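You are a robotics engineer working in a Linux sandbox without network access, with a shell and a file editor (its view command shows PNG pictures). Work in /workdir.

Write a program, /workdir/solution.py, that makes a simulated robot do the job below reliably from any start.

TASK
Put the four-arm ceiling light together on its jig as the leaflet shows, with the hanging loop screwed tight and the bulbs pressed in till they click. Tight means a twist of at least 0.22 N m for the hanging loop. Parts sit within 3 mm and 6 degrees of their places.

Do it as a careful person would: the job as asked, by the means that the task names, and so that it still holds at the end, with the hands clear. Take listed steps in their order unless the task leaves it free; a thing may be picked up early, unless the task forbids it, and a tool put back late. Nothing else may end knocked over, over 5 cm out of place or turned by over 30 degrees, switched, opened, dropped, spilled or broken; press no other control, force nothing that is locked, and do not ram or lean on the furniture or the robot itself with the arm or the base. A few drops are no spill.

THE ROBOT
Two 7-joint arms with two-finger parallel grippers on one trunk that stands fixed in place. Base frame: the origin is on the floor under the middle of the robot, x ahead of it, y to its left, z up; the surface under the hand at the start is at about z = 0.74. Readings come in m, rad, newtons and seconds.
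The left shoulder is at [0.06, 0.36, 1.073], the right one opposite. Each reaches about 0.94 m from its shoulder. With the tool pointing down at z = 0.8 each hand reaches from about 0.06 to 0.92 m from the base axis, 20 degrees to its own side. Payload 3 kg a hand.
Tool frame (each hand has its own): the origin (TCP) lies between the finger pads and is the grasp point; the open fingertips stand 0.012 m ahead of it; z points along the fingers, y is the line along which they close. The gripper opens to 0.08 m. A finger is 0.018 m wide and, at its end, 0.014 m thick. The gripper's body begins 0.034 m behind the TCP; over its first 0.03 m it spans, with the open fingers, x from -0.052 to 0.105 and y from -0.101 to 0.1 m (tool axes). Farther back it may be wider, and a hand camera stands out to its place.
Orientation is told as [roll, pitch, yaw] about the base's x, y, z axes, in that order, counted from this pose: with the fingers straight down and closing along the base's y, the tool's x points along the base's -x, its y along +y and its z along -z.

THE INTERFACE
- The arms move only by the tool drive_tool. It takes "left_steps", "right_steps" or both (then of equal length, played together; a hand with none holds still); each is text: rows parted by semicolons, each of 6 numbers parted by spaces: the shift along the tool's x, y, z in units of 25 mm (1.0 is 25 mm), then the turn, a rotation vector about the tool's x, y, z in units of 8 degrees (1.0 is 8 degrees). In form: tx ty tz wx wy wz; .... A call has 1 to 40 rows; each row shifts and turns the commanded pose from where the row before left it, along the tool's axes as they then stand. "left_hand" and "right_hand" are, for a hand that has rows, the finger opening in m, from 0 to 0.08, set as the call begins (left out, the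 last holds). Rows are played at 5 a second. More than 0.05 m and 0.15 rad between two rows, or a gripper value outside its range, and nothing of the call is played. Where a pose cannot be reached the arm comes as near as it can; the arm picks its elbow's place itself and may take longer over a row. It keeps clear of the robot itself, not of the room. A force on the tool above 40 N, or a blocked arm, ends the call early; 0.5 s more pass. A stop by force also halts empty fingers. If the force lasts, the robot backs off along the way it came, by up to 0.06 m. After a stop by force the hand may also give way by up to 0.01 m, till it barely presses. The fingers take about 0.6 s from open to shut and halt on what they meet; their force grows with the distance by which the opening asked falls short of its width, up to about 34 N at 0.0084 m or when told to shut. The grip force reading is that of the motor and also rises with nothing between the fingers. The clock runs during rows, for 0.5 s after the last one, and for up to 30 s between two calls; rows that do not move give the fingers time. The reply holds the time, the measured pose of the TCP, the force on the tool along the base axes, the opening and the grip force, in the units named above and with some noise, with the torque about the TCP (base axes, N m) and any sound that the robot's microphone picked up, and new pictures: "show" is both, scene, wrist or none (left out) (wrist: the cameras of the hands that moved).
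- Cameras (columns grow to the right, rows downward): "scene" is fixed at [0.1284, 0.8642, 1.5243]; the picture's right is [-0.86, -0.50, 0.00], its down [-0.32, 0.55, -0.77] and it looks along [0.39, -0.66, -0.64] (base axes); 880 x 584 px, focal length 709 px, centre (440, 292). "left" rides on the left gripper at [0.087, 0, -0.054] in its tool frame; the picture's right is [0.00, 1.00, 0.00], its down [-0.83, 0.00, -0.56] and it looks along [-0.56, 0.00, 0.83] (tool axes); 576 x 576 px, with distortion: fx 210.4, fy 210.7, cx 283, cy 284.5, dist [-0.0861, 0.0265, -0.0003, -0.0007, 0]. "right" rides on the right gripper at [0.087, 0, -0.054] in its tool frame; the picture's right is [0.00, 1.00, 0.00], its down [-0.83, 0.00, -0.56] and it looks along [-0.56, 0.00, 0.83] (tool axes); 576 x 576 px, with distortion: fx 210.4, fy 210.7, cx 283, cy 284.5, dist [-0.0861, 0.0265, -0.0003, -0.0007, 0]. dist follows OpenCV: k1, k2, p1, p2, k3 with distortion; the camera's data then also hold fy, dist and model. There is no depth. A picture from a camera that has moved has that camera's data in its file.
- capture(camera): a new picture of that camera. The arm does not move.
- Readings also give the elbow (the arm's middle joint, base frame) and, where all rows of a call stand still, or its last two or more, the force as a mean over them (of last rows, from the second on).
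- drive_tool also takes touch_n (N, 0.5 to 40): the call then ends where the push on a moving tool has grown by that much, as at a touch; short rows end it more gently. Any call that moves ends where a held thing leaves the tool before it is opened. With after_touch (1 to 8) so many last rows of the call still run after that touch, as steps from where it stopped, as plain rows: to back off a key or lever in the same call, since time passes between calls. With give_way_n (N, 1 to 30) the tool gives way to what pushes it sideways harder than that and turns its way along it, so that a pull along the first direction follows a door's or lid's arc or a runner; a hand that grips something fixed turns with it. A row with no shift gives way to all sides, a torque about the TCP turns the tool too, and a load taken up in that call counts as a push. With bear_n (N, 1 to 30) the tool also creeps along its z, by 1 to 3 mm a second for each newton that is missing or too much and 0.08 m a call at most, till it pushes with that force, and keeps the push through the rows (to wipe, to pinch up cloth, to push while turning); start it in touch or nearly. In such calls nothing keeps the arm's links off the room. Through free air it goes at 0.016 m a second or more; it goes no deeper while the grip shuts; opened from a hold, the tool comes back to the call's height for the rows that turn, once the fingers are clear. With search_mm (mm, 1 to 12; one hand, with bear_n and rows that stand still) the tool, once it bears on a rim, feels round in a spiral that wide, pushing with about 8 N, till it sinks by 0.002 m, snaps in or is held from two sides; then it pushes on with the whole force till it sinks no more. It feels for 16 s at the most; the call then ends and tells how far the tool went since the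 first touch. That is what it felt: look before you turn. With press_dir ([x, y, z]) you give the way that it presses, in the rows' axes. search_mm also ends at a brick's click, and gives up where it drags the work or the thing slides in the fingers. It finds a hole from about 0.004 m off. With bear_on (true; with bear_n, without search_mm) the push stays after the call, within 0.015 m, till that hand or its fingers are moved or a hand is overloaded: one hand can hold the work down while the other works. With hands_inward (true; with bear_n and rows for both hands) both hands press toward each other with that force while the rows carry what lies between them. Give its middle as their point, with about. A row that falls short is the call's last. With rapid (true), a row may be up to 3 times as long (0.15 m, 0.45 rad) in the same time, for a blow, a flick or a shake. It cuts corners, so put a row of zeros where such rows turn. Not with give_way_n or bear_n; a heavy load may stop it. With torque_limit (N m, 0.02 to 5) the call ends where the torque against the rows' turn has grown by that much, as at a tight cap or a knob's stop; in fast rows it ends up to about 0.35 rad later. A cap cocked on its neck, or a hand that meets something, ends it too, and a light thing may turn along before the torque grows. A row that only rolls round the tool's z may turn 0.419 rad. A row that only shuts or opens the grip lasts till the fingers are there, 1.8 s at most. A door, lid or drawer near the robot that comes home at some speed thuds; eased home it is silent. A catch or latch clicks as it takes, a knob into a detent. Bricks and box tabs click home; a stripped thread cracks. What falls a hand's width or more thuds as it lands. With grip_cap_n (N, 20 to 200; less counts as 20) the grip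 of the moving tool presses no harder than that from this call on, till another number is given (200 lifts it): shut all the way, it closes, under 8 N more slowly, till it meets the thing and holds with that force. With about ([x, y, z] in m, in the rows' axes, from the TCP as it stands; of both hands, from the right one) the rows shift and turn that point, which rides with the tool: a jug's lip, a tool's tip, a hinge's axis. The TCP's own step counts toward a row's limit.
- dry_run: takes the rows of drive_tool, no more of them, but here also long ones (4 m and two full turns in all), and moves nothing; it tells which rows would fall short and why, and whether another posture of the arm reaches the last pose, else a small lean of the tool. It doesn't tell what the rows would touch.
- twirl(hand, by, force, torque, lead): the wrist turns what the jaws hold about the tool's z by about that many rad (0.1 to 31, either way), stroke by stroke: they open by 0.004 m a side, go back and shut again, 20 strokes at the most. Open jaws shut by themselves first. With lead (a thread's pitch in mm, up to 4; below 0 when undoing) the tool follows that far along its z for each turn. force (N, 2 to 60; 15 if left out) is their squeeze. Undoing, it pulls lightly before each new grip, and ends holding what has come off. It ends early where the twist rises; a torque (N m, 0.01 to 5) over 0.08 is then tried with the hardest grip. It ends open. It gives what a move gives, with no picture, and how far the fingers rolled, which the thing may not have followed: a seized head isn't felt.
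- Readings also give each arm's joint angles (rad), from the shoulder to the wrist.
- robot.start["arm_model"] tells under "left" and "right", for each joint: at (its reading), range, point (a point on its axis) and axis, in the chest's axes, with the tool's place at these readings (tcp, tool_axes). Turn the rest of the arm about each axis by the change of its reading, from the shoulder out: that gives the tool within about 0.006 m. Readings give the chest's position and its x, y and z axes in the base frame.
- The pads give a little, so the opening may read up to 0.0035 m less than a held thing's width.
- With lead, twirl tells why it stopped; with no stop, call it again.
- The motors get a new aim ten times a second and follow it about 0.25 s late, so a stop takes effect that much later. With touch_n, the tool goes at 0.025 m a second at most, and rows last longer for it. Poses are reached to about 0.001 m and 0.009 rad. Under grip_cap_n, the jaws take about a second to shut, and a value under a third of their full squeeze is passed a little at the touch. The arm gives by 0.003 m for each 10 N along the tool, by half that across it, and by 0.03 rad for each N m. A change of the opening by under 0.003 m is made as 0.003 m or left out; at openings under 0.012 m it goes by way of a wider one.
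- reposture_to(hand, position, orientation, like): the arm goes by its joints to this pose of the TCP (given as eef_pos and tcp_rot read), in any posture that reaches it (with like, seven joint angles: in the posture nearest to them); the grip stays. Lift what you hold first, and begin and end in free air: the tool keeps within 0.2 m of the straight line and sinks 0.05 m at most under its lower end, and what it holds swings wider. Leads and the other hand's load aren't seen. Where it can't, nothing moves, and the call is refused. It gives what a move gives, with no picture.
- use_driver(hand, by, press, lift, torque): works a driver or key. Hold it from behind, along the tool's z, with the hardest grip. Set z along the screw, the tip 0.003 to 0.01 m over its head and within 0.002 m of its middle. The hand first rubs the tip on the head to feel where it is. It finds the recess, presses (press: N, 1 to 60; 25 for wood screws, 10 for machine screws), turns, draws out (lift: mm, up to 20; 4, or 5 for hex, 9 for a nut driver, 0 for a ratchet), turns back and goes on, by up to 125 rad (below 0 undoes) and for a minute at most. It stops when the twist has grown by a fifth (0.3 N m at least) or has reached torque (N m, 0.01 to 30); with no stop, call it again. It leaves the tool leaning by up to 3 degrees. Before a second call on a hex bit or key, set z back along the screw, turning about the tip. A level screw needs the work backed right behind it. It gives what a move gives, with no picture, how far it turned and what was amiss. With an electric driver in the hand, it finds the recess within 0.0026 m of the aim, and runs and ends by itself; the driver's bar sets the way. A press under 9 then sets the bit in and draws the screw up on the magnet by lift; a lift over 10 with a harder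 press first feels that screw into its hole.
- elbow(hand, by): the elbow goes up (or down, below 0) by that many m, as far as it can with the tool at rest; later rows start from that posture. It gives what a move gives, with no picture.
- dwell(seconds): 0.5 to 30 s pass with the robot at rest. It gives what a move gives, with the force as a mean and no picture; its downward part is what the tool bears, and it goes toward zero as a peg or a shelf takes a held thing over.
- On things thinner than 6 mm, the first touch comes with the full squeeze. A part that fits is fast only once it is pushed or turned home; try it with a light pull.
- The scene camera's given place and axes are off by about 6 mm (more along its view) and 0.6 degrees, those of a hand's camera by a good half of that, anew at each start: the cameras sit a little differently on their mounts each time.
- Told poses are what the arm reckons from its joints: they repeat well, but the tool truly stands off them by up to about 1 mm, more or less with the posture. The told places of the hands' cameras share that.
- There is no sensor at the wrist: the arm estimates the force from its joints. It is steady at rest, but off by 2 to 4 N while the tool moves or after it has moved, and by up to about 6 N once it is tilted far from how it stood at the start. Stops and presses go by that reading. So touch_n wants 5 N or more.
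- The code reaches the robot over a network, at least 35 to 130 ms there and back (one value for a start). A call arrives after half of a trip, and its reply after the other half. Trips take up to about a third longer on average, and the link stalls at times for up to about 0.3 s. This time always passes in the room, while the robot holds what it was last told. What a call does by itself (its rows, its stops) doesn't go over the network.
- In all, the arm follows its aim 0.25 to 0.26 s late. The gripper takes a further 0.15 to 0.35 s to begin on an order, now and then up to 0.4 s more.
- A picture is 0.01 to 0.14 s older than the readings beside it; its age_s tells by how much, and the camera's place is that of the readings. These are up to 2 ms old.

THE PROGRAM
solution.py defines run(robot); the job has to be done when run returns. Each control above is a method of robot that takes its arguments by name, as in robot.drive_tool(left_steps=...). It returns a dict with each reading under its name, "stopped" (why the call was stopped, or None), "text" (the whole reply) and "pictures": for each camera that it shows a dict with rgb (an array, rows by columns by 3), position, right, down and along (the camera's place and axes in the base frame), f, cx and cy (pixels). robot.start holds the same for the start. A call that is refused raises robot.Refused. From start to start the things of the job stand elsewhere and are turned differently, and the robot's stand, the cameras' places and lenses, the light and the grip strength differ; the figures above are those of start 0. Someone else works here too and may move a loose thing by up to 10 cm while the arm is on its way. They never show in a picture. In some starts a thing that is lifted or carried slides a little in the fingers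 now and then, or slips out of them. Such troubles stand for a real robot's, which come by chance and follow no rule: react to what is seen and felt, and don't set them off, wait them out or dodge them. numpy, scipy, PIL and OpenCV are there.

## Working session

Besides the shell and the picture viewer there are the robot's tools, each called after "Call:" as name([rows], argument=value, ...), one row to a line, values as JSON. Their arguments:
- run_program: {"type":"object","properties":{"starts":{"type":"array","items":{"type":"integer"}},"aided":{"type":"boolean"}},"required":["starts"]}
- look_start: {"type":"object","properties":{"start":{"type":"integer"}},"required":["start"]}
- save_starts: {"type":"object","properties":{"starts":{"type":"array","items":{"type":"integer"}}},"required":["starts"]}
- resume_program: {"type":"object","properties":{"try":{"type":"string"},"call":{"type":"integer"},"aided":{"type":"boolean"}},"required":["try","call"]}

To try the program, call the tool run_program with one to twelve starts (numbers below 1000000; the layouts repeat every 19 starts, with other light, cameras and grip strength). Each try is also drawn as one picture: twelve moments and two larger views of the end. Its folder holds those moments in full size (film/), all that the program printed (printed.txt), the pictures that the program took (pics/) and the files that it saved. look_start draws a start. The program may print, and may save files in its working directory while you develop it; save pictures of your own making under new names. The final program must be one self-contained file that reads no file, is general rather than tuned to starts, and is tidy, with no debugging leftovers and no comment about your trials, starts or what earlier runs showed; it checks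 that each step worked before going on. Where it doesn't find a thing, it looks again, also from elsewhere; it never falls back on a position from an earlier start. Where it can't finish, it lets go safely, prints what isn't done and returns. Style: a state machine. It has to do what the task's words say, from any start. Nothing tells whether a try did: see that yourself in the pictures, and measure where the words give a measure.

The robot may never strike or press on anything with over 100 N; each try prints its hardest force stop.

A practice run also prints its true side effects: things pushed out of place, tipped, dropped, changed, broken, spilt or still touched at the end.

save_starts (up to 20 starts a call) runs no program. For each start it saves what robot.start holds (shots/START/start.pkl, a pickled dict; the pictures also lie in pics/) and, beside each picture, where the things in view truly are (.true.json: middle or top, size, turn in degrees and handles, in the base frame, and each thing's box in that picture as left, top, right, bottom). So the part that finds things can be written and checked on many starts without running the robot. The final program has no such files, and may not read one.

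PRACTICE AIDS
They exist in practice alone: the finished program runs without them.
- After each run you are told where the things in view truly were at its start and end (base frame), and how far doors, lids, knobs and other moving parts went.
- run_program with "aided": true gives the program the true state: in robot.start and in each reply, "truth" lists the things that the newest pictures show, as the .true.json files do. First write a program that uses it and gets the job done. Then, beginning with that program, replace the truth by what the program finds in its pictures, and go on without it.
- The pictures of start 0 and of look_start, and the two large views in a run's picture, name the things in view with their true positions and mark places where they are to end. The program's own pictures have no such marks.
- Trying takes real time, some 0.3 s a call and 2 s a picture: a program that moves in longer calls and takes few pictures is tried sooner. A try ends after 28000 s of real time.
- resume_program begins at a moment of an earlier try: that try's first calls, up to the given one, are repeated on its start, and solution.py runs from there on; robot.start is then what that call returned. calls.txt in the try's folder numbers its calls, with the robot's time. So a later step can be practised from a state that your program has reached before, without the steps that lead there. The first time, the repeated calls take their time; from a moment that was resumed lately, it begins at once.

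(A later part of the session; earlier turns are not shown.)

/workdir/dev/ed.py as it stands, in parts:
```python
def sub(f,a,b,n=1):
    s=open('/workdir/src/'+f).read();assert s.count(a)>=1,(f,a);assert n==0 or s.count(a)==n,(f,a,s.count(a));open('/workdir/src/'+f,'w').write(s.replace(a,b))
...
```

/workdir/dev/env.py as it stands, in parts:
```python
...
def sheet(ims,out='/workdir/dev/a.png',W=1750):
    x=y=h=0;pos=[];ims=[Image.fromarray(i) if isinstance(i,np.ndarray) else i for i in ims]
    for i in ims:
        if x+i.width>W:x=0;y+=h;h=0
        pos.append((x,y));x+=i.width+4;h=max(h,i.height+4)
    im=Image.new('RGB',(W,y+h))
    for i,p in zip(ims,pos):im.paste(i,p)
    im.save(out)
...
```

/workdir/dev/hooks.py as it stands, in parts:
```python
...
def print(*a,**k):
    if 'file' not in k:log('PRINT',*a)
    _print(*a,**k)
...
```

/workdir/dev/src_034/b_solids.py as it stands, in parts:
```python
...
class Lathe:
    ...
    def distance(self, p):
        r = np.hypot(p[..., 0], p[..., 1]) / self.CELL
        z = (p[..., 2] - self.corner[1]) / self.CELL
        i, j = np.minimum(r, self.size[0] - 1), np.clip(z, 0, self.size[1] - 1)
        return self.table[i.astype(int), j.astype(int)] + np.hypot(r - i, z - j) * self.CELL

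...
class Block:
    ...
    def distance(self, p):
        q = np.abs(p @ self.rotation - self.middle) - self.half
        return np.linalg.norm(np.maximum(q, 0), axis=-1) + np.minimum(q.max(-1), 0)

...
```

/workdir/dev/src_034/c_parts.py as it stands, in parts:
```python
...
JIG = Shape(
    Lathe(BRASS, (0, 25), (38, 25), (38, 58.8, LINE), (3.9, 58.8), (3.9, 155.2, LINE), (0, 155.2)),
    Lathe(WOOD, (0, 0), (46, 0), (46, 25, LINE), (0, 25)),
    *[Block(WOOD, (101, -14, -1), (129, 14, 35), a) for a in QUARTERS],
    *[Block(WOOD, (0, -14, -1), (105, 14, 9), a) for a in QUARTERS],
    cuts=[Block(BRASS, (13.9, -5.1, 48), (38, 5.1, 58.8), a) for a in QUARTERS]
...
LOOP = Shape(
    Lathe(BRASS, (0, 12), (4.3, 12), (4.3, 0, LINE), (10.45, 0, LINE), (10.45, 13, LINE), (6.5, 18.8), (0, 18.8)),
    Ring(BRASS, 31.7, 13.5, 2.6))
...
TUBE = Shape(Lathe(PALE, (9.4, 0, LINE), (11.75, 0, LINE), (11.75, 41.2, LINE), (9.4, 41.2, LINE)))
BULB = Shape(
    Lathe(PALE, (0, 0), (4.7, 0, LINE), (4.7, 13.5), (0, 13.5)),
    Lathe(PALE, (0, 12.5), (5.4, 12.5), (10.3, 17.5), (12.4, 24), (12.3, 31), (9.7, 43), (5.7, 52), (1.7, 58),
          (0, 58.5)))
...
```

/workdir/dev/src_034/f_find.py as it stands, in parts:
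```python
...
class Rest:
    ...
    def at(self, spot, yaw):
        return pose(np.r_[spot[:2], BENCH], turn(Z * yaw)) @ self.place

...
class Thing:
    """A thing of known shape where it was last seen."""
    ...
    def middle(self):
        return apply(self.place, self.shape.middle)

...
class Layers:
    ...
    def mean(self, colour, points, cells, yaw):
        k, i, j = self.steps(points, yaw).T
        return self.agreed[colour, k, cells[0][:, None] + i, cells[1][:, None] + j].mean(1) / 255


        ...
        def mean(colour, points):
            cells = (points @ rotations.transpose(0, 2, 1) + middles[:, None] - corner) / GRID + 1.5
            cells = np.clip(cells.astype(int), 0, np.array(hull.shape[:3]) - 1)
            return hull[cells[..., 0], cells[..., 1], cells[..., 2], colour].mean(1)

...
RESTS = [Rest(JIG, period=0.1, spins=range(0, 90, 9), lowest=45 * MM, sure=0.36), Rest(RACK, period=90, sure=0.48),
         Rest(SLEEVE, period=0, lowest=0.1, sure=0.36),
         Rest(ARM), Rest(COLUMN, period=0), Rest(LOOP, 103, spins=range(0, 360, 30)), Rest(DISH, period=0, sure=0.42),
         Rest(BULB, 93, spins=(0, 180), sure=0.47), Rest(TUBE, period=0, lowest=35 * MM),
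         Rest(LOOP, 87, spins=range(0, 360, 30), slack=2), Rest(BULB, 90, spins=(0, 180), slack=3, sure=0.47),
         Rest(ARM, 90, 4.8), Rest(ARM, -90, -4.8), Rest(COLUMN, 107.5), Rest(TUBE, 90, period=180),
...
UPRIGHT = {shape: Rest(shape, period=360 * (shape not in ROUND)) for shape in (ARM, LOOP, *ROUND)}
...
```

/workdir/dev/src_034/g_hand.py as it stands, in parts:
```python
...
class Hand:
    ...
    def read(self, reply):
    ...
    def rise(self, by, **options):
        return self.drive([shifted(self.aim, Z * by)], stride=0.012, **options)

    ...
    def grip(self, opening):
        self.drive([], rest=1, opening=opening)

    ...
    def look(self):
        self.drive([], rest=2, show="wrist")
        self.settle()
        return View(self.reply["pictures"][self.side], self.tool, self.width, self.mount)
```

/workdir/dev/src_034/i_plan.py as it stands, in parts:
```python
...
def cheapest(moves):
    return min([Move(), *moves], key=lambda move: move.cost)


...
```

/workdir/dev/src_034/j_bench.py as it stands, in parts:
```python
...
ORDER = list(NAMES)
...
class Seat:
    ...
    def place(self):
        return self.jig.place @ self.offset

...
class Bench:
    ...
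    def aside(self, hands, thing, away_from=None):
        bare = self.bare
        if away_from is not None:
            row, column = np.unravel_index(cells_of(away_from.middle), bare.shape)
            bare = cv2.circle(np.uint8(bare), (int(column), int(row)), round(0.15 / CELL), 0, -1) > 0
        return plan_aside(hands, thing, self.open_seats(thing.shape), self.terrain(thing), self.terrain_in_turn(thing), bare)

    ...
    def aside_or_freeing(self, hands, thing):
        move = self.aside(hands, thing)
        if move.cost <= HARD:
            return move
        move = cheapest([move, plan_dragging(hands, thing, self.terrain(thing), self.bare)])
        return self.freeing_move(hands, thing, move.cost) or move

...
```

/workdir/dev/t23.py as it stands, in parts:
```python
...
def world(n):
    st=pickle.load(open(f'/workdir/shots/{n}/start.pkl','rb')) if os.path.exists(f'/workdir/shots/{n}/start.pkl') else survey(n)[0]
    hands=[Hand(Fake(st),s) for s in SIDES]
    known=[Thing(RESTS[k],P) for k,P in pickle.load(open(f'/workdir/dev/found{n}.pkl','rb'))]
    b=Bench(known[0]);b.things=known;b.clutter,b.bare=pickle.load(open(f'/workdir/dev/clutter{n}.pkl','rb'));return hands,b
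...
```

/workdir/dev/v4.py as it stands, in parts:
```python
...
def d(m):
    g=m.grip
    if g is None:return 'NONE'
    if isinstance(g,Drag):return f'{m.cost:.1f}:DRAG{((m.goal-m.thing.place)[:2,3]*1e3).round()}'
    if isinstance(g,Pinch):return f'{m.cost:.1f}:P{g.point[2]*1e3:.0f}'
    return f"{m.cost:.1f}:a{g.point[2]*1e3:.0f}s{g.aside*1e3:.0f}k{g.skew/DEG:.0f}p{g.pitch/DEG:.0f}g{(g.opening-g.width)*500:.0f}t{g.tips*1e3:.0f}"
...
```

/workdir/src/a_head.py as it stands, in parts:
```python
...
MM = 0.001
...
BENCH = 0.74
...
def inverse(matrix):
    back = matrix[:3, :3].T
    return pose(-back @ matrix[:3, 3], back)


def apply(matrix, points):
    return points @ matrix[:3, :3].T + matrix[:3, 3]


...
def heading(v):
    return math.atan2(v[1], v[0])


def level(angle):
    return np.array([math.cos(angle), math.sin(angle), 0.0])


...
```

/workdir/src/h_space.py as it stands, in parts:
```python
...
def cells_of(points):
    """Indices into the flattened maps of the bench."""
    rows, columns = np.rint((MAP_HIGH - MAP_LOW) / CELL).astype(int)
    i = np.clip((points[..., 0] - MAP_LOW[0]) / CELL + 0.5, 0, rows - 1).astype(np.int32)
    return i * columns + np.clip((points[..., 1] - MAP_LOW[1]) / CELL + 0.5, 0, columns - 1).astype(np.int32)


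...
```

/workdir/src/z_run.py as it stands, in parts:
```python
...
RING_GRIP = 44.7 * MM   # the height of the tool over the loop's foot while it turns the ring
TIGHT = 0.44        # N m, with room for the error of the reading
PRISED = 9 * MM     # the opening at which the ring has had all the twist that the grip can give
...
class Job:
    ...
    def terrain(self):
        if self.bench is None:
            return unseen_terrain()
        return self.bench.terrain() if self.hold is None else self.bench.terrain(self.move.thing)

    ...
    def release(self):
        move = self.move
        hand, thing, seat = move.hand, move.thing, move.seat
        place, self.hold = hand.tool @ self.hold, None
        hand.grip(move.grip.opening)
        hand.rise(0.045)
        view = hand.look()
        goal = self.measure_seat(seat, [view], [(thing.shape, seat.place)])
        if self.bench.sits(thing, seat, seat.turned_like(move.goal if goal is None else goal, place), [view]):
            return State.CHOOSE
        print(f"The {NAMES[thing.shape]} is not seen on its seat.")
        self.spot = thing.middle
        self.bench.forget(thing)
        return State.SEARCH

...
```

View /workdir/dev/a.png

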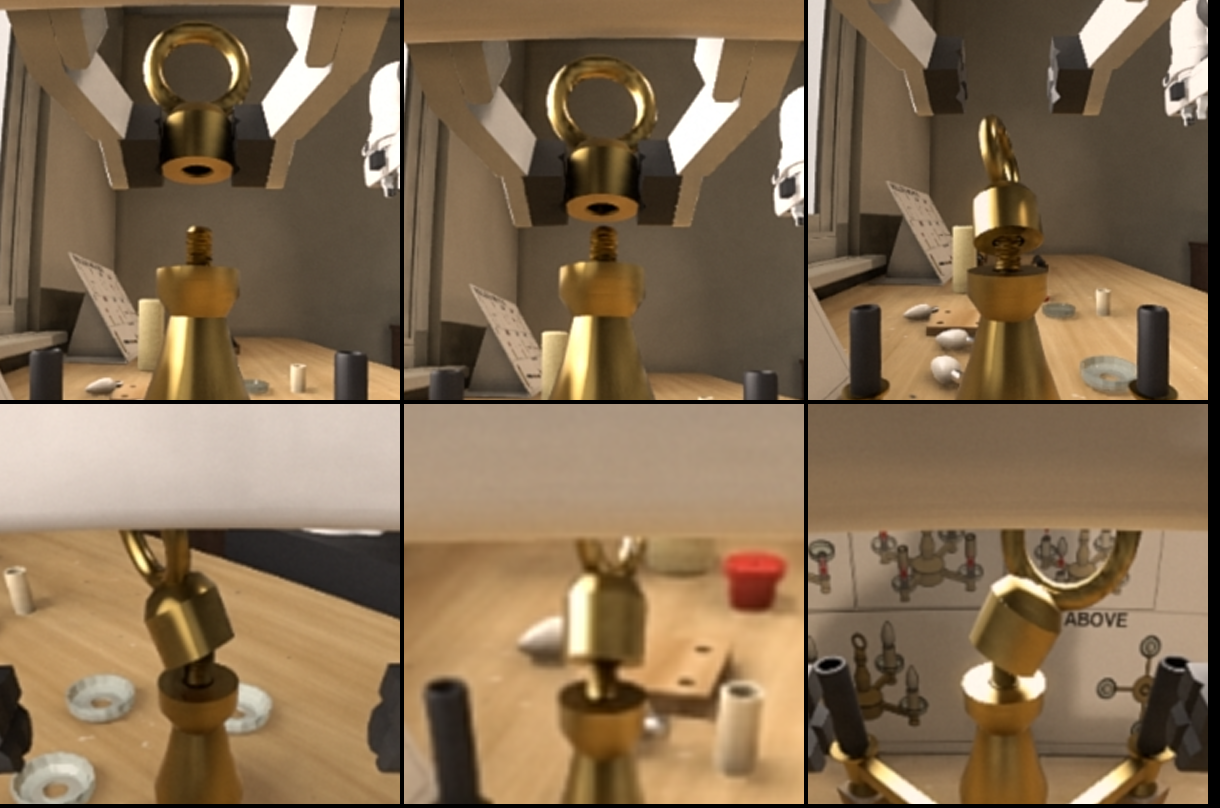

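```bash
cd /workdir; cat dev/v4.py; cat dev/drops.py; nproc; cat src/f_find.py | sed -n 1,306p
```

```text
# Monte Carlo: parts lying in the jig's quadrants at the start
exec(open('/workdir/dev/t23.py').read().split("if __name__")[0])
exec(open('/workdir/src/z_run.py').read())
if os.path.exists('/workdir/dev/patch.py'):exec(open('/workdir/dev/patch.py').read())
def d(m):
    g=m.grip
    if g is None:return 'NONE'
    if isinstance(g,Drag):return f'{m.cost:.1f}:DRAG{((m.goal-m.thing.place)[:2,3]*1e3).round()}'
    if isinstance(g,Pinch):return f'{m.cost:.1f}:P{g.point[2]*1e3:.0f}'
    return f"{m.cost:.1f}:a{g.point[2]*1e3:.0f}s{g.aside*1e3:.0f}k{g.skew/DEG:.0f}p{g.pitch/DEG:.0f}g{(g.opening-g.width)*500:.0f}t{g.tips*1e3:.0f}"
def sample_pose(shape,b,rng,rmax=.125):
    rest=next(r for r in RESTS if r.shape is shape)
    while True:
        r=np.sqrt(rng.uniform(.055**2,rmax**2));spot=b.jig.middle+level(rng.uniform(0,7))*r
        o=spot-b.jig.middle
        if o[0]>{LOOP:.06,BULB:.07}.get(shape,.1) or shape is LOOP and o[1]<0 or shape is BULB and o[1]>0:continue
        P=rest.at(spot,rng.uniform(0,7))
        def depth(P):return JIG.distance(apply(inverse(b.jig.place)@P,shape.points)).min()
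        if depth(P)>0:return Thing(rest,P),'flat'
        if shape is LOOP:
            ax=unit(np.cross(Z,P[:3,2]));best=None
            for tilt in np.arange(-24,16,2):
                Q=turned_about(P,ax*tilt*DEG,apply(P,shape.middle));Q=shifted(Q,Z*(BENCH-apply(Q,shape.points)[:,2].min()))
                for up in np.arange(0,.0101,.001):
                    R=shifted(Q,Z*up)
                    if depth(R)>-.0003:
                        h=apply(R,Z*.016)[2]
                        if best is None or h<best[0]:best=(h,R)
                        break
            if best:return Thing(rest,best[1]),'prop'
name,seed,N=sys.argv[1],int(sys.argv[2]),int(sys.argv[3])
shape=globals()[name];rng=np.random.default_rng(seed);out=[]
for k in range(N):
    hands,b=world(int(rng.integers(1,20)));b.things=[b.jig]
    t,kind=sample_pose(shape,b,rng);b.things.append(t)
    m=cheapest(takes(hands,t,b.terrain(t)));m0=m;t0=time.process_time()
    if m.cost>6:m=cheapest([m,plan_dragging(hands,t,b.terrain(t),b.bare)])
    out.append(m.cost)
    rel=inverse(b.jig.place)@t.place
    if m.cost>8:print(k,kind,'r%.0f'%(apart(t.middle,b.jig.middle)*1e3),((t.place[:3,3]-b.jig.place[:3,3])*1e3).round(),((apply(t.place,Z*.0317)-b.jig.place[:3,3])*1e3).round(),d(m0),d(m),round(time.process_time()-t0),flush=True)
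out=np.array(out);print(name,'share >6: %.2f >10: %.2f >16: %.2f none: %.2f'%((out>6).mean(),(out>10).mean(),(out>16).mean(),(out==np.inf).mean()))
import sys,glob,re,numpy as np
def vec(s):return np.array([float(x) for x in s.split()])
for pre in sys.argv[1:]:
  for f in sorted(glob.glob(f'/workdir/runs/{pre}*/log.txt')):
    L=open(f).read().split('\n');jig=None;mv=None;inj=None
    M={int(l[1:5]):l for l in open(f.replace('log.txt','moves.txt'))}
    for i,l in enumerate(L):
        m=re.search(r'\]\s+JIG \[([^\]]*)\]',l)
        if m and jig is None:jig=vec(m[1])[:2]
        m=re.search(r'MOVE (\w+) (\w+) \[([^\]]*)\].*-> (\w+) \[([^\]]*)\]',l)
        if m:mv=m;inj=False
        if 'injected drop' in l:inj=True
        if 'slipped out' in l or 'not seen on' in l:
            c=int(l[1:5]);p=vec(re.search(r'-> \[([^\]]*)\]',M[c])[1])
            fo=[x for x in L[i:i+400] if re.search(rf'(found|tumbled) {mv[2]}',x)]
            q=re.search(r'\[ *([-\d. ,]*)\]',fo[0][13:]) if fo else None
            q=vec(q[1].replace(',',' ')) if q else np.full(3,np.nan)
            print(f.split('/')[-2],c,'inj' if inj else 'NAT',mv[2].ljust(6),mv[4].ljust(5),'from',(vec(mv[3])[:2]-jig).round(),'to',(vec(mv[5])[:2]-jig).round(),'at',(p[:2]-jig).round(),round(p[2]-740),'r',round(np.linalg.norm(p[:2]-jig)),'landed',(q[:2]-jig).round(),'r %.0f'%np.linalg.norm(q[:2]-jig))
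2


# ----------------------------------------------------------------- finding

LAYERS = np.array([3, 8, 13, 19, 26, 33, 40, 52, 66, 146]) * MM
GRID = 3 * MM
HINT = 0.32     # the share of its outline from which a match is worth a closer look


class Rest:
    """One way in which a shape rests on the bench.

    tilt, roll: degrees by which its axis leans from the vertical, and by which it is turned about that axis.
    period: the turn about the vertical after which it looks the same (0 if it is round).
    spins: turns about the vertical that its colours alone cannot tell apart.
    lowest: the height from which its colour stands out against the bench.
    slack: how freely its height and slope may vary, as when it is propped on something.
    sure: the share of its outline that the pictures must show."""

    def __init__(self, shape, tilt=0, roll=0, period=360, spins=(0,), lowest=0.0, slack=None, sure=0.45):
        self.shape, self.period, self.spins, self.sure = shape, period * DEG, spins, sure
        self.slack = float(tilt != 0) if slack is None else slack
        self.place = pose(rotation=turn(X * tilt * DEG) @ turn(Z * roll * DEG))
        corner = apply(self.place, shape.points)[:, 2].min() if tilt else 0
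        self.place[:3, 3] = np.r_[-apply(self.place, shape.middle)[:2], -corner]
        self.probes = self.pick_probes(LAYERS[LAYERS > lowest])

    def pick_probes(self, layers):
        """For each of its colours, points on the layers that should have it and points that should not."""
        ticks = np.arange(-self.shape.radius - 9 * MM, self.shape.radius + 9 * MM, 2 * MM)
        points = np.stack(np.meshgrid(ticks, ticks, layers), -1).reshape(-1, 3)
        own = apply(inverse(self.place), points)
        away = self.shape.distance(own)
        plan = apply(self.place, self.shape.points[self.shape.colours != WOOD])[:, :2]
        aside = cKDTree(plan).query(points[:, :2])[0] > 3.5 * MM
        chance, probes = np.random.default_rng(0), []
        for colour in {solid.colour for solid in self.shape.solids} - {WOOD}:
            near = np.min([s.distance(own) for s in self.shape.solids if s.colour == colour], 0)
            inside = points[(near < -0.6 * MM) & (away > -8 * MM) & (away < 0)]
            outside = points[aside & (near > 4 * MM) & (near < 10 * MM)]
            probes.append((colour, *[chance.permutation(p)[:60] for p in (inside, outside)]))
        return probes

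    def at(self, spot, yaw):
        return pose(np.r_[spot[:2], BENCH], turn(Z * yaw)) @ self.place

    def ways(self, place, off, slack=1.0):
        """The ways in which a pose of this rest may be wrong, if it is known to about off."""
        middle, slack = apply(place, self.shape.middle), slack * self.slack
        ways = shifts(X * off, Y * off)
        if self.period:
            ways += turns(middle, Z * off / self.shape.radius)
        if slack:
            level_axes = [unit(np.cross(Z, place[:3, 2]))] if abs(place[2, 2]) < 0.7 else [X, Y]
            ways += shifts(Z * slack * MM) + turns(middle, *np.array(level_axes) * slack * 4 * DEG)
            ways += turns(middle, place[:3, 2] * slack ** 2 * 2 * DEG) if self.shape in (ARM, LOOP) else []
        return ways


class Thing:
    """A thing of known shape where it was last seen."""

    def __init__(self, rest, place, score=0.0):
        self.rest, self.shape, self.place, self.score = rest, rest.shape, place, score
        self.set_aside = 0      # how often it has been put down elsewhere

    @property
    def middle(self):
        return apply(self.place, self.shape.middle)

    @property
    def sure(self):
        return self.score > self.rest.sure

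    def overlaps(self, other, share, gap=2 * MM):
        if np.linalg.norm(self.middle - other.middle) > self.shape.radius + other.shape.radius:
            return False
        return any(np.mean(b.shape.distance(apply(inverse(b.place) @ a.place, a.shape.points)) < gap) > share
                   for a, b in ((self, other), (other, self)))

    def floats(self, others):
        """Whether nothing would hold it up where it is."""
        high = apply(self.place, self.shape.points)[:, 2].min() > BENCH + 0.025
        return high and not any(self.overlaps(other, 0, 4 * MM) for other in others)


def agreement(views, depths, low, high, heights, cell):
    """Layer by layer over a grid: the mean colours of the views that see each point, and their weight."""
    grid = np.stack(np.meshgrid(*[np.arange(a, b, cell) for a, b in zip(low, high)], [0], indexing="ij"), -1)
    grid = grid[:, :, 0].astype(np.float32)
    for height in heights:
        grid[..., 2] = BENCH + height
        total, weights = np.zeros((*grid.shape[:2], 4), np.float32), np.zeros(grid.shape[:2], np.float32)
        for view, depth in zip(views, depths):
            bounds = np.clip((view.eye[:2, None] + [-0.6, 0.6] - np.c_[low]) / cell, 0, None).astype(int)
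            area = slice(*bounds[0]), slice(*bounds[1])
            uv, offset = view.project(grid[area]), grid[area] - view.eye.astype(np.float32)
            square = np.einsum("ijk,ijk->ij", offset, offset)
            weight = (sample(depth, uv, cv2.INTER_NEAREST) ** 2 > square) / (1 + (square / 0.2) ** 4)
            total[area] += sample(view.colours, uv) * weight[..., None]
            weights[area] += weight
        yield total / (weights[..., None] + 0.02), weights


class Layers:
    """The colours that the views agree on over a part of the bench, apart from the known things."""

    RIM = 48    # cells added round the grid

    def __init__(self, views, low, high, known):
        self.low = np.array(low)
        agreed, striking = [], []
        for mean, weights in agreement(views, [view.free_depth(known) for view in views], low, high, LAYERS, GRID):
            mean = cv2.copyMakeBorder(mean[..., :3], *[self.RIM] * 4, cv2.BORDER_REPLICATE)
            agreed.append(np.uint8(mean))
            striking.append(np.uint8(mean - 0.8 * cv2.blur(mean, (41, 41)) > 70))
        self.agreed, self.striking = (np.moveaxis(maps, -1, 0).copy() for maps in (agreed, striking))
        self.size = weights.shape

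    def matches(self, rest):
        """The poses at which a resting shape suits the colours, each with its score."""
        best, best_yaw = np.zeros(self.size), np.zeros(self.size)
        for yaw in np.arange(0, rest.period, 5 * MM / rest.shape.radius) if rest.period else [0.0]:
            likely = True
            for colour, inside, _ in rest.probes:
                hits = sum(self.striking[colour, k, i:i + self.size[0], j:j + self.size[1]]
                           for k, i, j in self.steps(inside[:10], yaw))
                likely = likely & (hits >= 5)
            cells = np.nonzero(likely)
            score = np.min([self.mean(colour, inside, cells, yaw) - 0.8 * self.mean(colour, outside, cells, yaw)
                            for colour, inside, outside in rest.probes], 0)
            best_yaw[cells] = np.where(score > best[cells], yaw, best_yaw[cells])
            best[cells] = np.maximum(best[cells], score)
        peaks = np.argwhere((best == ndimage.maximum_filter(best, 11)) & (best > 0.28))
        return [(rest.at(self.low + cell * GRID, best_yaw[tuple(cell)]), best[tuple(cell)]) for cell in peaks]

    def steps(self, points, yaw):
        across = np.rint(points @ turn(Z * yaw)[:2].T / GRID).astype(int) + self.RIM
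        return np.c_[np.searchsorted(LAYERS, points[:, 2]), across]

    def mean(self, colour, points, cells, yaw):
        k, i, j = self.steps(points, yaw).T
        return self.agreed[colour, k, cells[0][:, None] + i, cells[1][:, None] + j].mean(1) / 255


def best_views(views, point, count=5):
    """The nearest views that show a point."""
    showing = [view for view in views if view.shows(view.project(point[None]))[0]]
    return sorted(showing, key=lambda view: np.linalg.norm(view.eye - point))[:count]


def around(things, middle, reach=0.2):
    return [(t.shape, t.place) for t in things if np.linalg.norm(t.middle - middle) < reach]


def verify(thing, views, known):
    """Fits a thing to the nearest views, starting from several headings, and scores how well they show it.

    It takes two views.  Of four or more the worst is left out, for something unknown may stand in its way."""
    near, others = best_views(views, thing.middle), around(known, thing.middle)

    def fitted(place, count):
        return measure(thing.shape, place, near[:count], thing.rest.ways(place, 3 * MM), others)

    count = 2 if len(thing.rest.spins) > 2 else 4
    tries = [fitted(turned_about(thing.place, Z * spin * DEG, thing.middle), count) for spin in thing.rest.spins]
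    place, support = max(tries, key=lambda fit: fit[1])
    if support > 0.25:
        thing.place, _ = fitted(place, len(near))
        outlines = [Outline(thing.shape, thing.place, [view], others) for view in near]
        shares = sorted((outline.support(), len(outline.levers)) for outline in outlines if len(outline.levers) >= 12)
        if len(shares) > 1:
            supports, sizes = zip(*shares[len(shares) > 3:])
            thing.score = np.average(supports, weights=sizes)


def find(views, wanted, low, high, known=()):
    """Looks between two corners of the bench for so many things of each shape, beside the known ones.

    Returns the things that it is sure of, and those that the views only hint at."""
    layers, found, hints = None, [], []
    for rest in RESTS:
        missing = wanted.get(rest.shape, 0) - sum(thing.shape is rest.shape for thing in found)
        misses = 0
        if missing > 0 and (layers is None or found and rest.shape is LOOP):
            layers = Layers(views, low, high, [*known, *found])
        for place, _ in sorted(layers.matches(rest) if missing > 0 else [], key=lambda match: -match[1]):
            thing, others = Thing(rest, place), [*known, *found]
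            if any(thing.overlaps(other, 0.3) for other in others):
                continue
            verify(thing, views, others)
            if thing.score > HINT and not any(thing.overlaps(other, 0.08) for other in others):
                (found if thing.sure else hints).append(thing)
            missing, misses = missing - (thing in found), misses + (thing not in found)
            if missing == 0 or misses == 10:
                break
    return found, hints


def tumbled_poses(views, shape, spot, known):
    """Poses in any attitude near a spot that suit the colours of a shape, each with its score."""
    colours, reach = np.unique(shape.colours), 1.5 * shape.radius + 12 * MM
    corner = np.r_[spot[:2] - reach, BENCH + GRID / 2]
    layers = agreement(views, [view.free_depth(known, colours) for view in views], corner[:2], spot[:2] + reach,
                       np.arange(GRID / 2, spot[2] - BENCH + reach, GRID), GRID)
    hull = np.stack([mean + (1.8 / (weights + 0.02))[..., None] for mean, weights in layers], 2) / 255
    hull, probes = np.pad(hull, [(1, 1)] * 3 + [(0, 0)]), volume_probes(shape)
    rim = shape.points[ConvexHull(shape.points).vertices][::4] - shape.middle

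    def scores(rotations, middles):
        def mean(colour, points):
            cells = (points @ rotations.transpose(0, 2, 1) + middles[:, None] - corner) / GRID + 1.5
            cells = np.clip(cells.astype(int), 0, np.array(hull.shape[:3]) - 1)
            return hull[cells[..., 0], cells[..., 1], cells[..., 2], colour].mean(1)

        lowest = (rotations[:, 2] @ rim.T).min(1) + middles[:, 2] - BENCH
        fits = [mean(colour, inside) - 0.7 * mean(colour, outside) for colour, inside, outside in probes]
        return (np.min(fits, 0) + np.mean(fits, 0)) / 2 - 60 * np.maximum(-lowest, 0) - 6 * np.clip(lowest, 0, 0.01)

    chance = np.random.default_rng(0)
    rotations = Rotation.random(5000, random_state=0).as_matrix()
    anchors = chance.choice(probes[0][1], len(rotations))
    middles = spot + 5 * MM * chance.standard_normal((len(rotations), 3)) - np.einsum("nij,nj->ni", rotations, anchors)
    best = np.argsort(-scores(rotations, middles))[:40]
    for scatter in (1, 0.8, 0.6, 0.4, 0.3, 0.2):
        steps = scatter * chance.standard_normal((40, 50, 6)) * (np.arange(50) > 0)[:, None]
        swings = Rotation.from_rotvec(steps[..., :3].reshape(-1, 3) * 15 * DEG).as_matrix()
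        rotations = swings @ np.repeat(rotations[best], 50, 0)
        middles = np.repeat(middles[best], 50, 0) + steps[..., 3:].reshape(-1, 3) * 4 * MM
        score = scores(rotations, middles)
        best = score.reshape(40, 50).argmax(1) + 50 * np.arange(40)
    return [(pose(middles[k] - rotations[k] @ shape.middle, rotations[k]), score[k]) for k in best]


@functools.lru_cache
def volume_probes(shape):
    """For each colour of a shape, points about its middle that should have it and points that should not."""
    points = shape.middle + np.random.default_rng(0).uniform(-1, 1, (200000, 3)) * (shape.radius + 9 * MM)
    away, probes = shape.distance(points), []
    for colour in np.unique(shape.colours):
        near = np.min([solid.distance(points) for solid in shape.solids if solid.colour == colour], 0)
        inside, outside = points[(near < -0.5 * MM) & (near > -4 * MM)], points[(away > 4 * MM) & (near < 9 * MM)]
        probes.append((colour, inside[:90] - shape.middle, outside[:110] - shape.middle))
    return probes


def blotches(views, shape, low, high, known):
    """Points in space that stand out in the main colour of a shape, beside the known things."""
    colours, heights = np.unique(shape.colours), np.arange(5, 165, 10) * MM
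    layers = agreement(views, [view.free_depth(known, colours) for view in views], low, high, heights, GRID)
    maps = [mean[..., colours[0]] * weights ** 2 / (weights ** 2 + 1) for mean, weights in layers]
    contrast = np.array([blur(layer, 1.3) - blur(layer, 12) for layer in maps])
    top = contrast.max(0)
    peaks = np.argwhere((top == ndimage.maximum_filter(top, 15)) & (top > 45))
    return [np.r_[low + cell * GRID, BENCH + heights[contrast[:, cell[0], cell[1]].argmax()]]
            for cell in sorted(peaks, key=lambda cell: -top[tuple(cell)])]


def find_tumbled(views, shape, low, high, known):
    """Looks for a part that has fallen and may lie on or lean against anything.  Returns the best match or None."""
    matches = []
    for spot in blotches(views, shape, low, high, known)[:10]:
        matches += tumbled_poses(best_views(views, spot, 6), shape, spot, known)
    tried, found = [], []
    for place, score in sorted(matches, key=lambda match: -match[1]):
        place = right_way_up(shape, place)
        axes = [1, 2] if shape is ARM else [2]
        if score < 0.2 or len(tried) == 14:
            break
        if all(np.abs(place - other)[:3, axes].max() > 0.3 or apart(place[:3, 3], other[:3, 3]) > 0.012 for other in tried):
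            tried.append(place)
            thing = Thing(TUMBLED[shape], place)
            verify(thing, views, known)
            if thing.score > HINT and not thing.floats(known) and not any(thing.overlaps(other, 0.3) for other in known):
                found.append(thing)
    return max(found, key=lambda thing: thing.score, default=None)


def right_way_up(shape, place):
    """The same solid in the same place: a round one with its x level, a tube with its higher end as its top."""
    if shape not in ROUND:
        return place
    axis = place[:3, 2] * (-1 if shape is TUBE and place[2, 2] < 0 else 1)
    rotation = turn(Z * (heading(axis) + math.pi / 2)) @ turn(X * angle_between(Z, axis))
    return pose(apply(place, shape.middle) - rotation @ shape.middle, rotation)


ROUND = (COLUMN, DISH, TUBE, BULB)
RESTS = [Rest(JIG, period=0.1, spins=range(0, 90, 9), lowest=45 * MM, sure=0.36), Rest(RACK, period=90, sure=0.48),
         Rest(SLEEVE, period=0, lowest=0.1, sure=0.36),
         Rest(ARM), Rest(COLUMN, period=0), Rest(LOOP, 103, spins=range(0, 360, 30)), Rest(DISH, period=0, sure=0.42),
         Rest(BULB, 93, spins=(0, 180), sure=0.47), Rest(TUBE, period=0, lowest=35 * MM),
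         Rest(LOOP, 87, spins=range(0, 360, 30), slack=2), Rest(BULB, 90, spins=(0, 180), slack=3, sure=0.47),
         Rest(ARM, 90, 4.8), Rest(ARM, -90, -4.8), Rest(COLUMN, 107.5), Rest(TUBE, 90, period=180),
         Rest(DISH, 180, period=0)]
UPRIGHT = {shape: Rest(shape, period=360 * (shape not in ROUND)) for shape in (ARM, LOOP, *ROUND)}
TUMBLED = {shape: Rest(shape, 90, slack=2) for shape in UPRIGHT}


def resting(shape, place):
    """The rest and pose into which a shape settles when it is let go on the bench at about this pose."""
    rest = max((rest for rest in RESTS if rest.shape is shape and rest.slack <= 1),
               key=lambda rest: 2 * rest.place[2, 2] * place[2, 2] + (shape is ARM) * rest.place[2, 1] * place[2, 1]
               - rest.place[2, 2] ** 2)
    axis = 0 if abs(rest.place[2, 2]) > 0.7 else 2
    return rest, rest.at(apply(place, shape.middle), heading(place[:3, axis]) - heading(rest.place[:3, axis]))
```

```bash
cd /workdir; python dev/drops.py 030 031 032 033 034 035 036 2>/dev/null | grep NAT | sed 's/  */ /g' | cut -c1-130; sed -n 1,40p dev/t23.py
```

```text
030_start41 422 NAT TUBE SEAT from [-210. -81.] to [ 81. -81.] at [-210. -82.] 70 r 225 landed [-174. -84.] r 193
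030_start48 77 NAT TUBE ASIDE from [-105. -102.] to [ -1. -251.] at [ -92. -115.] 94 r 147 landed [ -79. -127.] r 149
032_start59 54 NAT DISH ASIDE from [ 97. -24.] to [ 40. 250.] at [104. 2.] 120 r 104 landed [107. -11.] r 107
032_start63 92 NAT ARM SEAT from [-117. 334.] to [-81. -81.] at [-80. 310.] 101 r 320 landed [-120. 332.] r 353
032_start63 124 NAT ARM SEAT from [ 12. 177.] to [-81. -81.] at [-31. 120.] 116 r 124 landed [-30. 195.] r 197
034_start58 384 NAT TUBE SEAT from [ 123. -490.] to [-81. 81.] at [ 123. -489.] 69 r 505 landed [ 117. -488.] r 502
034_start60 174 NAT COLUMN SEAT from [224. 447.] to [0. 0.] at [225. 447.] 114 r 501 landed [230. 469.] r 522
034_start61 164 NAT COLUMN SEAT from [-248. 355.] to [0. 0.] at [-204. 335.] 111 r 392 landed [-210. 336.] r 396
034_start64 50 NAT DISH ASIDE from [-5. 77.] to [-270. 300.] at [21. 83.] 47 r 86 landed [-23. 110.] r 113
034_start67 166 NAT COLUMN SEAT from [-126. 346.] to [0. 0.] at [-38. 186.] 114 r 190 landed [-50. 208.] r 214
034_start71 143 NAT ARM SEAT from [-158. 68.] to [ 81. -81.] at [-121. 89.] 102 r 150 landed [-165. 75.] r 181
034_start71 195 NAT ARM SEAT from [ 63. 172.] to [81. 81.] at [ 21. 156.] 102 r 158 landed [ 71. 178.] r 191
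034_start71 426 NAT DISH SEAT from [ 206. -321.] to [-81. -81.] at [ 206. -320.] 125 r 381 landed [ 216. -321.] r 387
035_start72 634 NAT BULB SEAT from [-318. 132.] to [-81. 81.] at [-78. 84.] 173 r 114 landed [-79. 81.] r 113
035_start75 164 NAT LOOP ASIDE from [ -5. 241.] to [ -1. 274.] at [-20. 241.] 50 r 241 landed [ -6. 240.] r 240
035_start75 179 NAT LOOP ASIDE from [ -6. 240.] to [ -1. 254.] at [ -2. 245.] 47 r 245 landed [ 9. 219.] r 219
035_start82 159 NAT LOOP SEAT from [-58. 150.] to [0. 0.] at [-50. 130.] 89 r 139 landed [ 29. 106.] r 110
036_start84 239 NAT LOOP ASIDE from [ 18. 381.] to [ 10. 372.] at [ 8. 392.] 52 r 392 landed [ 2. 412.] r 412
036_start84 347 NAT LOOP SEAT from [-55. 135.] to [0. 0.] at [-0. 5.] 203 r 5 landed [175. 102.] r 203
036_start87 74 NAT DISH ASIDE from [ -8. -83.] to [-230. -260.] at [-239. -234.] 24 r 334 landed [-221. -277.] r 354
036_start89 382 NAT DISH SEAT from [ 5. -282.] to [-81. 81.] at [ 5. -282.] 53 r 282 landed [ 9. -278.] r 278
036_start90 166 NAT ARM SEAT from [-158. 68.] to [81. 81.] at [-121. 90.] 101 r 151 landed [-153. 70.] r 168
036_start90 182 NAT ARM SEAT from [-189. 290.] to [-81. -81.] at [-211. 250.] 101 r 327 landed [-193. 288.] r 347
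036_start92 105 NAT ARM SEAT from [106. 115.] to [-81. 81.] at [ 77. 160.] 123 r 177 landed [ 11. 120.] r 121
exec(open('/workdir/dev/env.py').read())
cv2.setNumThreads(1)
class Fake:
    def __init__(s,st):s.start=st
def world(n):
    st=pickle.load(open(f'/workdir/shots/{n}/start.pkl','rb')) if os.path.exists(f'/workdir/shots/{n}/start.pkl') else survey(n)[0]
    hands=[Hand(Fake(st),s) for s in SIDES]
    known=[Thing(RESTS[k],P) for k,P in pickle.load(open(f'/workdir/dev/found{n}.pkl','rb'))]
    b=Bench(known[0]);b.things=known;b.clutter,b.bare=pickle.load(open(f'/workdir/dev/clutter{n}.pkl','rb'));return hands,b
def tell(m):
    g=m.grip;plain=m.cost<3
    if isinstance(g,Drag):return f"{NAMES[m.thing.shape][-4:]}DRAG:{m.cost:.1f}"
    return f"{NAMES[m.thing.shape][-4:]}{'' if m.seat else '>'}"+('' if plain else f":{m.hand.side[0]}{g.pitch/DEG:.0f}a{g.point[2]*1e3:.0f}"+(f"k{g.skew/DEG:.0f}" if g.skew else '')+(f"s{g.aside*1e3:.0f}" if g.aside else '')+(f"t{g.tips*1e3:.0f}" if g.tips!=.002 else '')+(f"g{(g.opening-g.width)*500:.0f}" if g.opening-g.width<.01 else '')+f":{m.cost:.1f}")
if __name__=='__main__':
  for n in map(int,sys.argv[1:]):
    hands,b=world(n);t0=time.process_time();out=[]
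    for k in range(40):
        if not b.open_seats():break
        m=b.clearing_move(hands) or b.fitting_move(hands)
        if not m.thing:
            sh=b.open_seats()[0].shape;out.append('STUCK '+NAMES[sh]+str([(t.middle*1e3).round() for t in b.loose(sh)]))
            for s,t in zip(b.open_seats(sh),b.loose(sh)):s.part=t;t.place=s.place
            continue
        out.append(tell(m));m.thing.place=m.goal
        if m.seat:m.seat.part=m.thing
        else:m.thing.set_aside+=1
    print(n,'cpu',round(time.process_time()-t0),len(out),*out,flush=True)
```

```bash
cd /workdir; cat > /tmp/e.py <<'E'
exec(open('/workdir/dev/ed.py').read())
sub('z_run.py','''        hand.grip(move.grip.opening)
        hand.rise(0.045)
        view = hand.look()
''','''        hand.grip(RING_OPENING if thing.shape is LOOP else hand.width + 15 * MM)
        hand.rise(0.045)
        view = hand.look()
''')
s=open('/workdir/src/z_run.py').read().replace('0.046','RING_OPENING')
s=s.replace('TIGHT = 0.44 ','RING_OPENING = 46 * MM  # the opening at which the fingers pass the ring however it is turned\nTIGHT = 0.44 ')
open('/workdir/src/z_run.py','w').write(s)
E
python /tmp/e.py; grep -n RING_OPENING src/z_run.py; cat dev/env.py; cat > dev/v7.py <<'E'
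# Monte Carlo: parts lying near the nearly finished light
exec(open('/workdir/dev/v4.py').read().split("def sample_pose")[0])
def sample(shape,b,rng,rmax):
    rest={TUBE:next(r for r in RESTS if r.shape is TUBE and abs(r.place[2,2])<.5)}.get(shape) or next(r for r in RESTS if r.shape is shape)
    while True:
        r=np.sqrt(rng.uniform(.055**2,rmax**2));spot=b.jig.middle+level(rng.uniform(0,7))*r
        P=rest.at(spot,rng.uniform(0,7))
        if JIG.distance(apply(inverse(b.jig.place)@P,shape.points)).min()>0:return Thing(rest,P)
def build(b,shape):
    b.things=[b.jig];skip=None
    for s in b.seats:
        if ORDER.index(s.shape)>ORDER.index(shape):continue
        if s.shape is shape and skip is None:skip=s;continue
        s.part=Thing(UPRIGHT[s.shape],s.place);b.things.append(s.part)
if __name__=='__main__':
  name,seed,N=sys.argv[1],int(sys.argv[2]),int(sys.argv[3])
  shape=globals()[name];out=[];T0=time.process_time()
  for k in range(N):
    rng=np.random.default_rng(seed*1000+k)
    hands,b=world(int(rng.integers(1,20)));build(b,shape)
    t=sample(shape,b,rng,.16);b.things.append(t)
    b.bare[:]=b.clutter==0
    m=m0=b.aside(hands,t);t0=time.process_time()
    if m.cost>6:m=cheapest([m,PLAN(hands,t,b)]) if 'PLAN' in globals() else b.aside_or_freeing(hands,t)
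    out.append(m.cost)
    if m.cost>30 or '-v' in sys.argv:print(k,'jig x %.2f'%b.jig.middle[0],((t.middle-b.jig.middle)[:2]*1e3).round(),'hd %.0f'%math.degrees(heading(t.place[:3,2])),d(m0),d(m),round(time.process_time()-t0),flush=True)
  out=np.array(out);print(name,'share >6: %.2f >10: %.2f >16: %.2f none: %.2f'%((out>6).mean(),(out>10).mean(),(out>16).mean(),(out==np.inf).mean()),'cpu',round(time.process_time()-T0))
E
ls dev/patch.py 2>/dev/null; (python dev/v7.py BULB 1 50 > /tmp/a.txt &  python dev/v7.py TUBE 1 50 > /tmp/b.txt; wait); cat /tmp/a.txt /tmp/b.txt
```

```text
34:RING_OPENING = 46 * MM  # the opening at which the fingers pass the ring however it is turned
434:        hand.grip(RING_OPENING if thing.shape is LOOP else hand.width + 15 * MM)
480:        if not self.travel(hand, shifted(over_ring()[1], Z * 0.05), RING_OPENING):
494:            hand.grip(RING_OPENING)
500:        hand.grip(RING_OPENING)
524:        hand.drive([], rest=4, opening=RING_OPENING)
import glob,pickle,time,sys,os,json
for _f in sorted(glob.glob('/workdir/src/[a-y]_*.py')): exec(compile(open(_f).read(),_f,'exec'))
from PIL import Image,ImageDraw
np.set_printoptions(precision=2,suppress=True,linewidth=200)
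def tool_of(r,side):
    a=r[side+'_tcp_rot'];return pose(r[side+'_eef_pos'],tool_rotation(a[2],a[1],a[0]))
def survey(n,cal=True):
    st,o=pickle.load(open(glob.glob(f'/workdir/runs/00[567]_start{n}/survey.pkl')[0],'rb'))
    cf=f'/workdir/dev/cal{n}.pkl';C=pickle.load(open(cf,'rb')) if cal and os.path.exists(cf) else {}
    vs={s:[View(r['pictures'][s],tool_of(r,s),r[s+'_width'],C[s] if C else np.eye(4)) for r in o if r['side']==s] for s in SIDES}
    T={}
    for r in [st]+o:
        for t in r['truth']:T[(t['name'],tuple(np.round(t['centre'],2)))]=t
    return st,vs,list(T.values())
def truth_pose(t):
    c=np.array(t['centre']);y=t['yaw']*DEG;k=t['name'].split()[1]
    if k=='arm':return k,pose(np.r_[(c+level(y)*0.04375)[:2],BENCH],turn(Z*y))
    if k=='bulb':
        R=turn(Z*(y-math.pi/2))@turn(Y*t['tilt']*DEG);return k,pose(c-R[:,2]*.028,R)
    return k,pose(np.r_[c[:2],BENCH])
def sheet(ims,out='/workdir/dev/a.png',W=1750):
    x=y=h=0;pos=[];ims=[Image.fromarray(i) if isinstance(i,np.ndarray) else i for i in ims]
    for i in ims:
        if x+i.width>W:x=0;y+=h;h=0
        pos.append((x,y));x+=i.width+4;h=max(h,i.height+4)
    im=Image.new('RGB',(W,y+h))
    for i,p in zip(ims,pos):im.paste(i,p)
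    im.save(out)
def overlay(items,v,size=430,pad=8,flip=True,focus=None):
    """items: (shape, world pose)"""
    uvs=[]
    for S,T in items:
        p,t=S.outline(apply(inverse(T),v.eye),max(1.0*MM,np.linalg.norm(T[:3,3]-v.eye)/150));uv=v.project(apply(T,p));uvs.append(uv[v.shows(uv)])
    uv=uvs[0] if focus is None else v.project(np.array(focus))
    if len(uv)==0:return Image.new('RGB',(20,20))
    lo=np.clip(uv.min(0)-pad,0,575);hi=np.clip(uv.max(0)+pad,0,575);z=size/max(max(hi-lo),1)
    M=np.array([[z,0,-lo[0]*z],[0,z,-lo[1]*z]]);im=cv2.warpAffine(v.rgb,M,tuple(np.maximum((hi-lo)*z,2).astype(int)),flags=cv2.INTER_CUBIC)
    for k,uv in enumerate(uvs):
        for u in (uv-lo)*z:cv2.circle(im,tuple(np.round(u).astype(int)),1,[(0,255,255),(255,0,255),(0,255,0)][k%3],-1)
    im=Image.fromarray(im)
    return im.rotate(180) if flip else im
SH={'arm':ARM,'column':COLUMN,'dish':DISH,'tube':TUBE,'bulb':BULB,'loop':LOOP}
def saved(run):
    S=pickle.load(open(glob.glob(f'/workdir/runs/{run}*/saved.pkl')[0],'rb'))
    def f(v):return [f(x) for x in v] if isinstance(v,list) else View(*v['view']) if isinstance(v,dict) and 'view' in v else v
    return {k:f(v) for k,v in S.items()}
def tool_from(f):
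    j=json.load(open(f));R=np.array([j['right'],j['down'],j['along']]).T
    C=np.array([[0,1,0],[-.829,0,-.559],[-.559,0,.829]]).T
    Rt=Rotation.from_matrix(R@np.linalg.inv(C)).as_matrix();return pose(np.array(j['position'])-Rt@[.087,0,-.054],Rt)
1 jig x 0.70 [11. 68.] hd 163 NONE NONE 0
2 jig x 0.65 [-118.  101.] hd 57 NONE NONE 0
3 jig x 0.65 [-89. -30.] hd 175 NONE NONE 0
4 jig x 0.65 [119. -54.] hd -40 NONE NONE 0
6 jig x 0.70 [-63. 112.] hd 5 NONE NONE 0
9 jig x 0.65 [96. 35.] hd 23 NONE NONE 0
10 jig x 0.65 [122.  17.] hd -56 NONE NONE 0
14 jig x 0.65 [127.   0.] hd -52 NONE NONE 0
17 jig x 0.70 [127.  74.] hd 150 NONE NONE 0
18 jig x 0.70 [113. -21.] hd -123 NONE NONE 0
20 jig x 0.70 [-71.   7.] hd 106 NONE NONE 0
21 jig x 0.65 [77. 31.] hd -168 NONE NONE 0
23 jig x 0.65 [153.  13.] hd -150 NONE NONE 0
24 jig x 0.65 [125.  38.] hd -94 NONE NONE 0
27 jig x 0.65 [121.  94.] hd 54 NONE NONE 0
29 jig x 0.65 [138.  50.] hd -16 NONE NONE 0
33 jig x 0.65 [149.  24.] hd 161 NONE NONE 0
35 jig x 0.65 [121.   4.] hd -100 NONE NONE 0
37 jig x 0.75 [-94. 116.] hd 38 NONE NONE 0
39 jig x 0.70 [137. -11.] hd 178 NONE NONE 0
41 jig x 0.70 [109. -11.] hd 88 NONE NONE 0
44 jig x 0.65 [146.  33.] hd -79 NONE NONE 0
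45 jig x 0.65 [ 32. -94.] hd 134 NONE NONE 0
48 jig x 0.65 [72. 23.] hd -2 NONE NONE 0
BULB share >6: 0.70 >10: 0.56 >16: 0.50 none: 0.48 cpu 75
1 jig x 0.70 [11. 68.] hd 163 NONE NONE 0
2 jig x 0.65 [-118.  101.] hd 57 NONE NONE 0
3 jig x 0.65 [-89. -30.] hd 175 NONE NONE 0
4 jig x 0.65 [119. -54.] hd -40 NONE NONE 0
9 jig x 0.65 [96. 35.] hd 23 NONE NONE 0
10 jig x 0.65 [122.  17.] hd -56 NONE NONE 0
13 jig x 0.65 [ -0. -69.] hd 90 NONE NONE 0
14 jig x 0.65 [127.   0.] hd -52 NONE NONE 0
17 jig x 0.70 [127.  74.] hd 150 NONE NONE 0
18 jig x 0.70 [113. -21.] hd -123 NONE NONE 0
20 jig x 0.70 [-71.   7.] hd 106 NONE NONE 0
23 jig x 0.65 [153.  13.] hd -150 NONE NONE 0
24 jig x 0.65 [125.  38.] hd -94 NONE NONE 0
27 jig x 0.65 [121.  94.] hd 54 NONE NONE 0
29 jig x 0.65 [138.  50.] hd -16 NONE NONE 0
33 jig x 0.65 [149.  24.] hd 161 NONE NONE 0
35 jig x 0.65 [121.   4.] hd -100 NONE NONE 0
37 jig x 0.75 [-94. 116.] hd 38 NONE NONE 0
39 jig x 0.70 [137. -11.] hd 178 NONE NONE 0
41 jig x 0.70 [109. -11.] hd 88 NONE NONE 0
44 jig x 0.65 [146.  33.] hd -79 NONE NONE 0
45 jig x 0.65 [ 32. -94.] hd 134 NONE NONE 0
48 jig x 0.65 [ 70. -17.] hd -93 NONE NONE 0
TUBE share >6: 0.82 >10: 0.56 >16: 0.46 none: 0.46 cpu 73
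```

```bash
cd /workdir; cat > dev/v8.py <<'E'
exec(open('/workdir/dev/v7.py').read().split("if __name__")[0])
ims=[]
for n in (1,2,3,4,5,6):
    hands,b=world(n);build(b,BULB)
    T=b.terrain();top=np.clip((T.top-BENCH)/0.2,0,1)*(T.top>0)
    im=cv2.applyColorMap(np.uint8(top*255),cv2.COLORMAP_TURBO)[...,::-1].copy()
    i,j=np.unravel_index(cells_of(b.jig.middle),top.shape)
    im=im[max(i-100,0):i+170,j-140:j+140][::-1,::-1]
    ims.append(cv2.resize(im,None,fx=1.4,fy=1.4,interpolation=cv2.INTER_NEAREST));print(n,b.jig.middle)
sheet(ims,W=1200)
E
python dev/v8.py
```

```text
1 [0.7  0.03 0.82]
2 [0.7  0.13 0.82]
3 [ 0.65 -0.12  0.82]
4 [0.65 0.13 0.82]
5 [ 0.65 -0.12  0.82]
6 [0.65 0.18 0.82]
```

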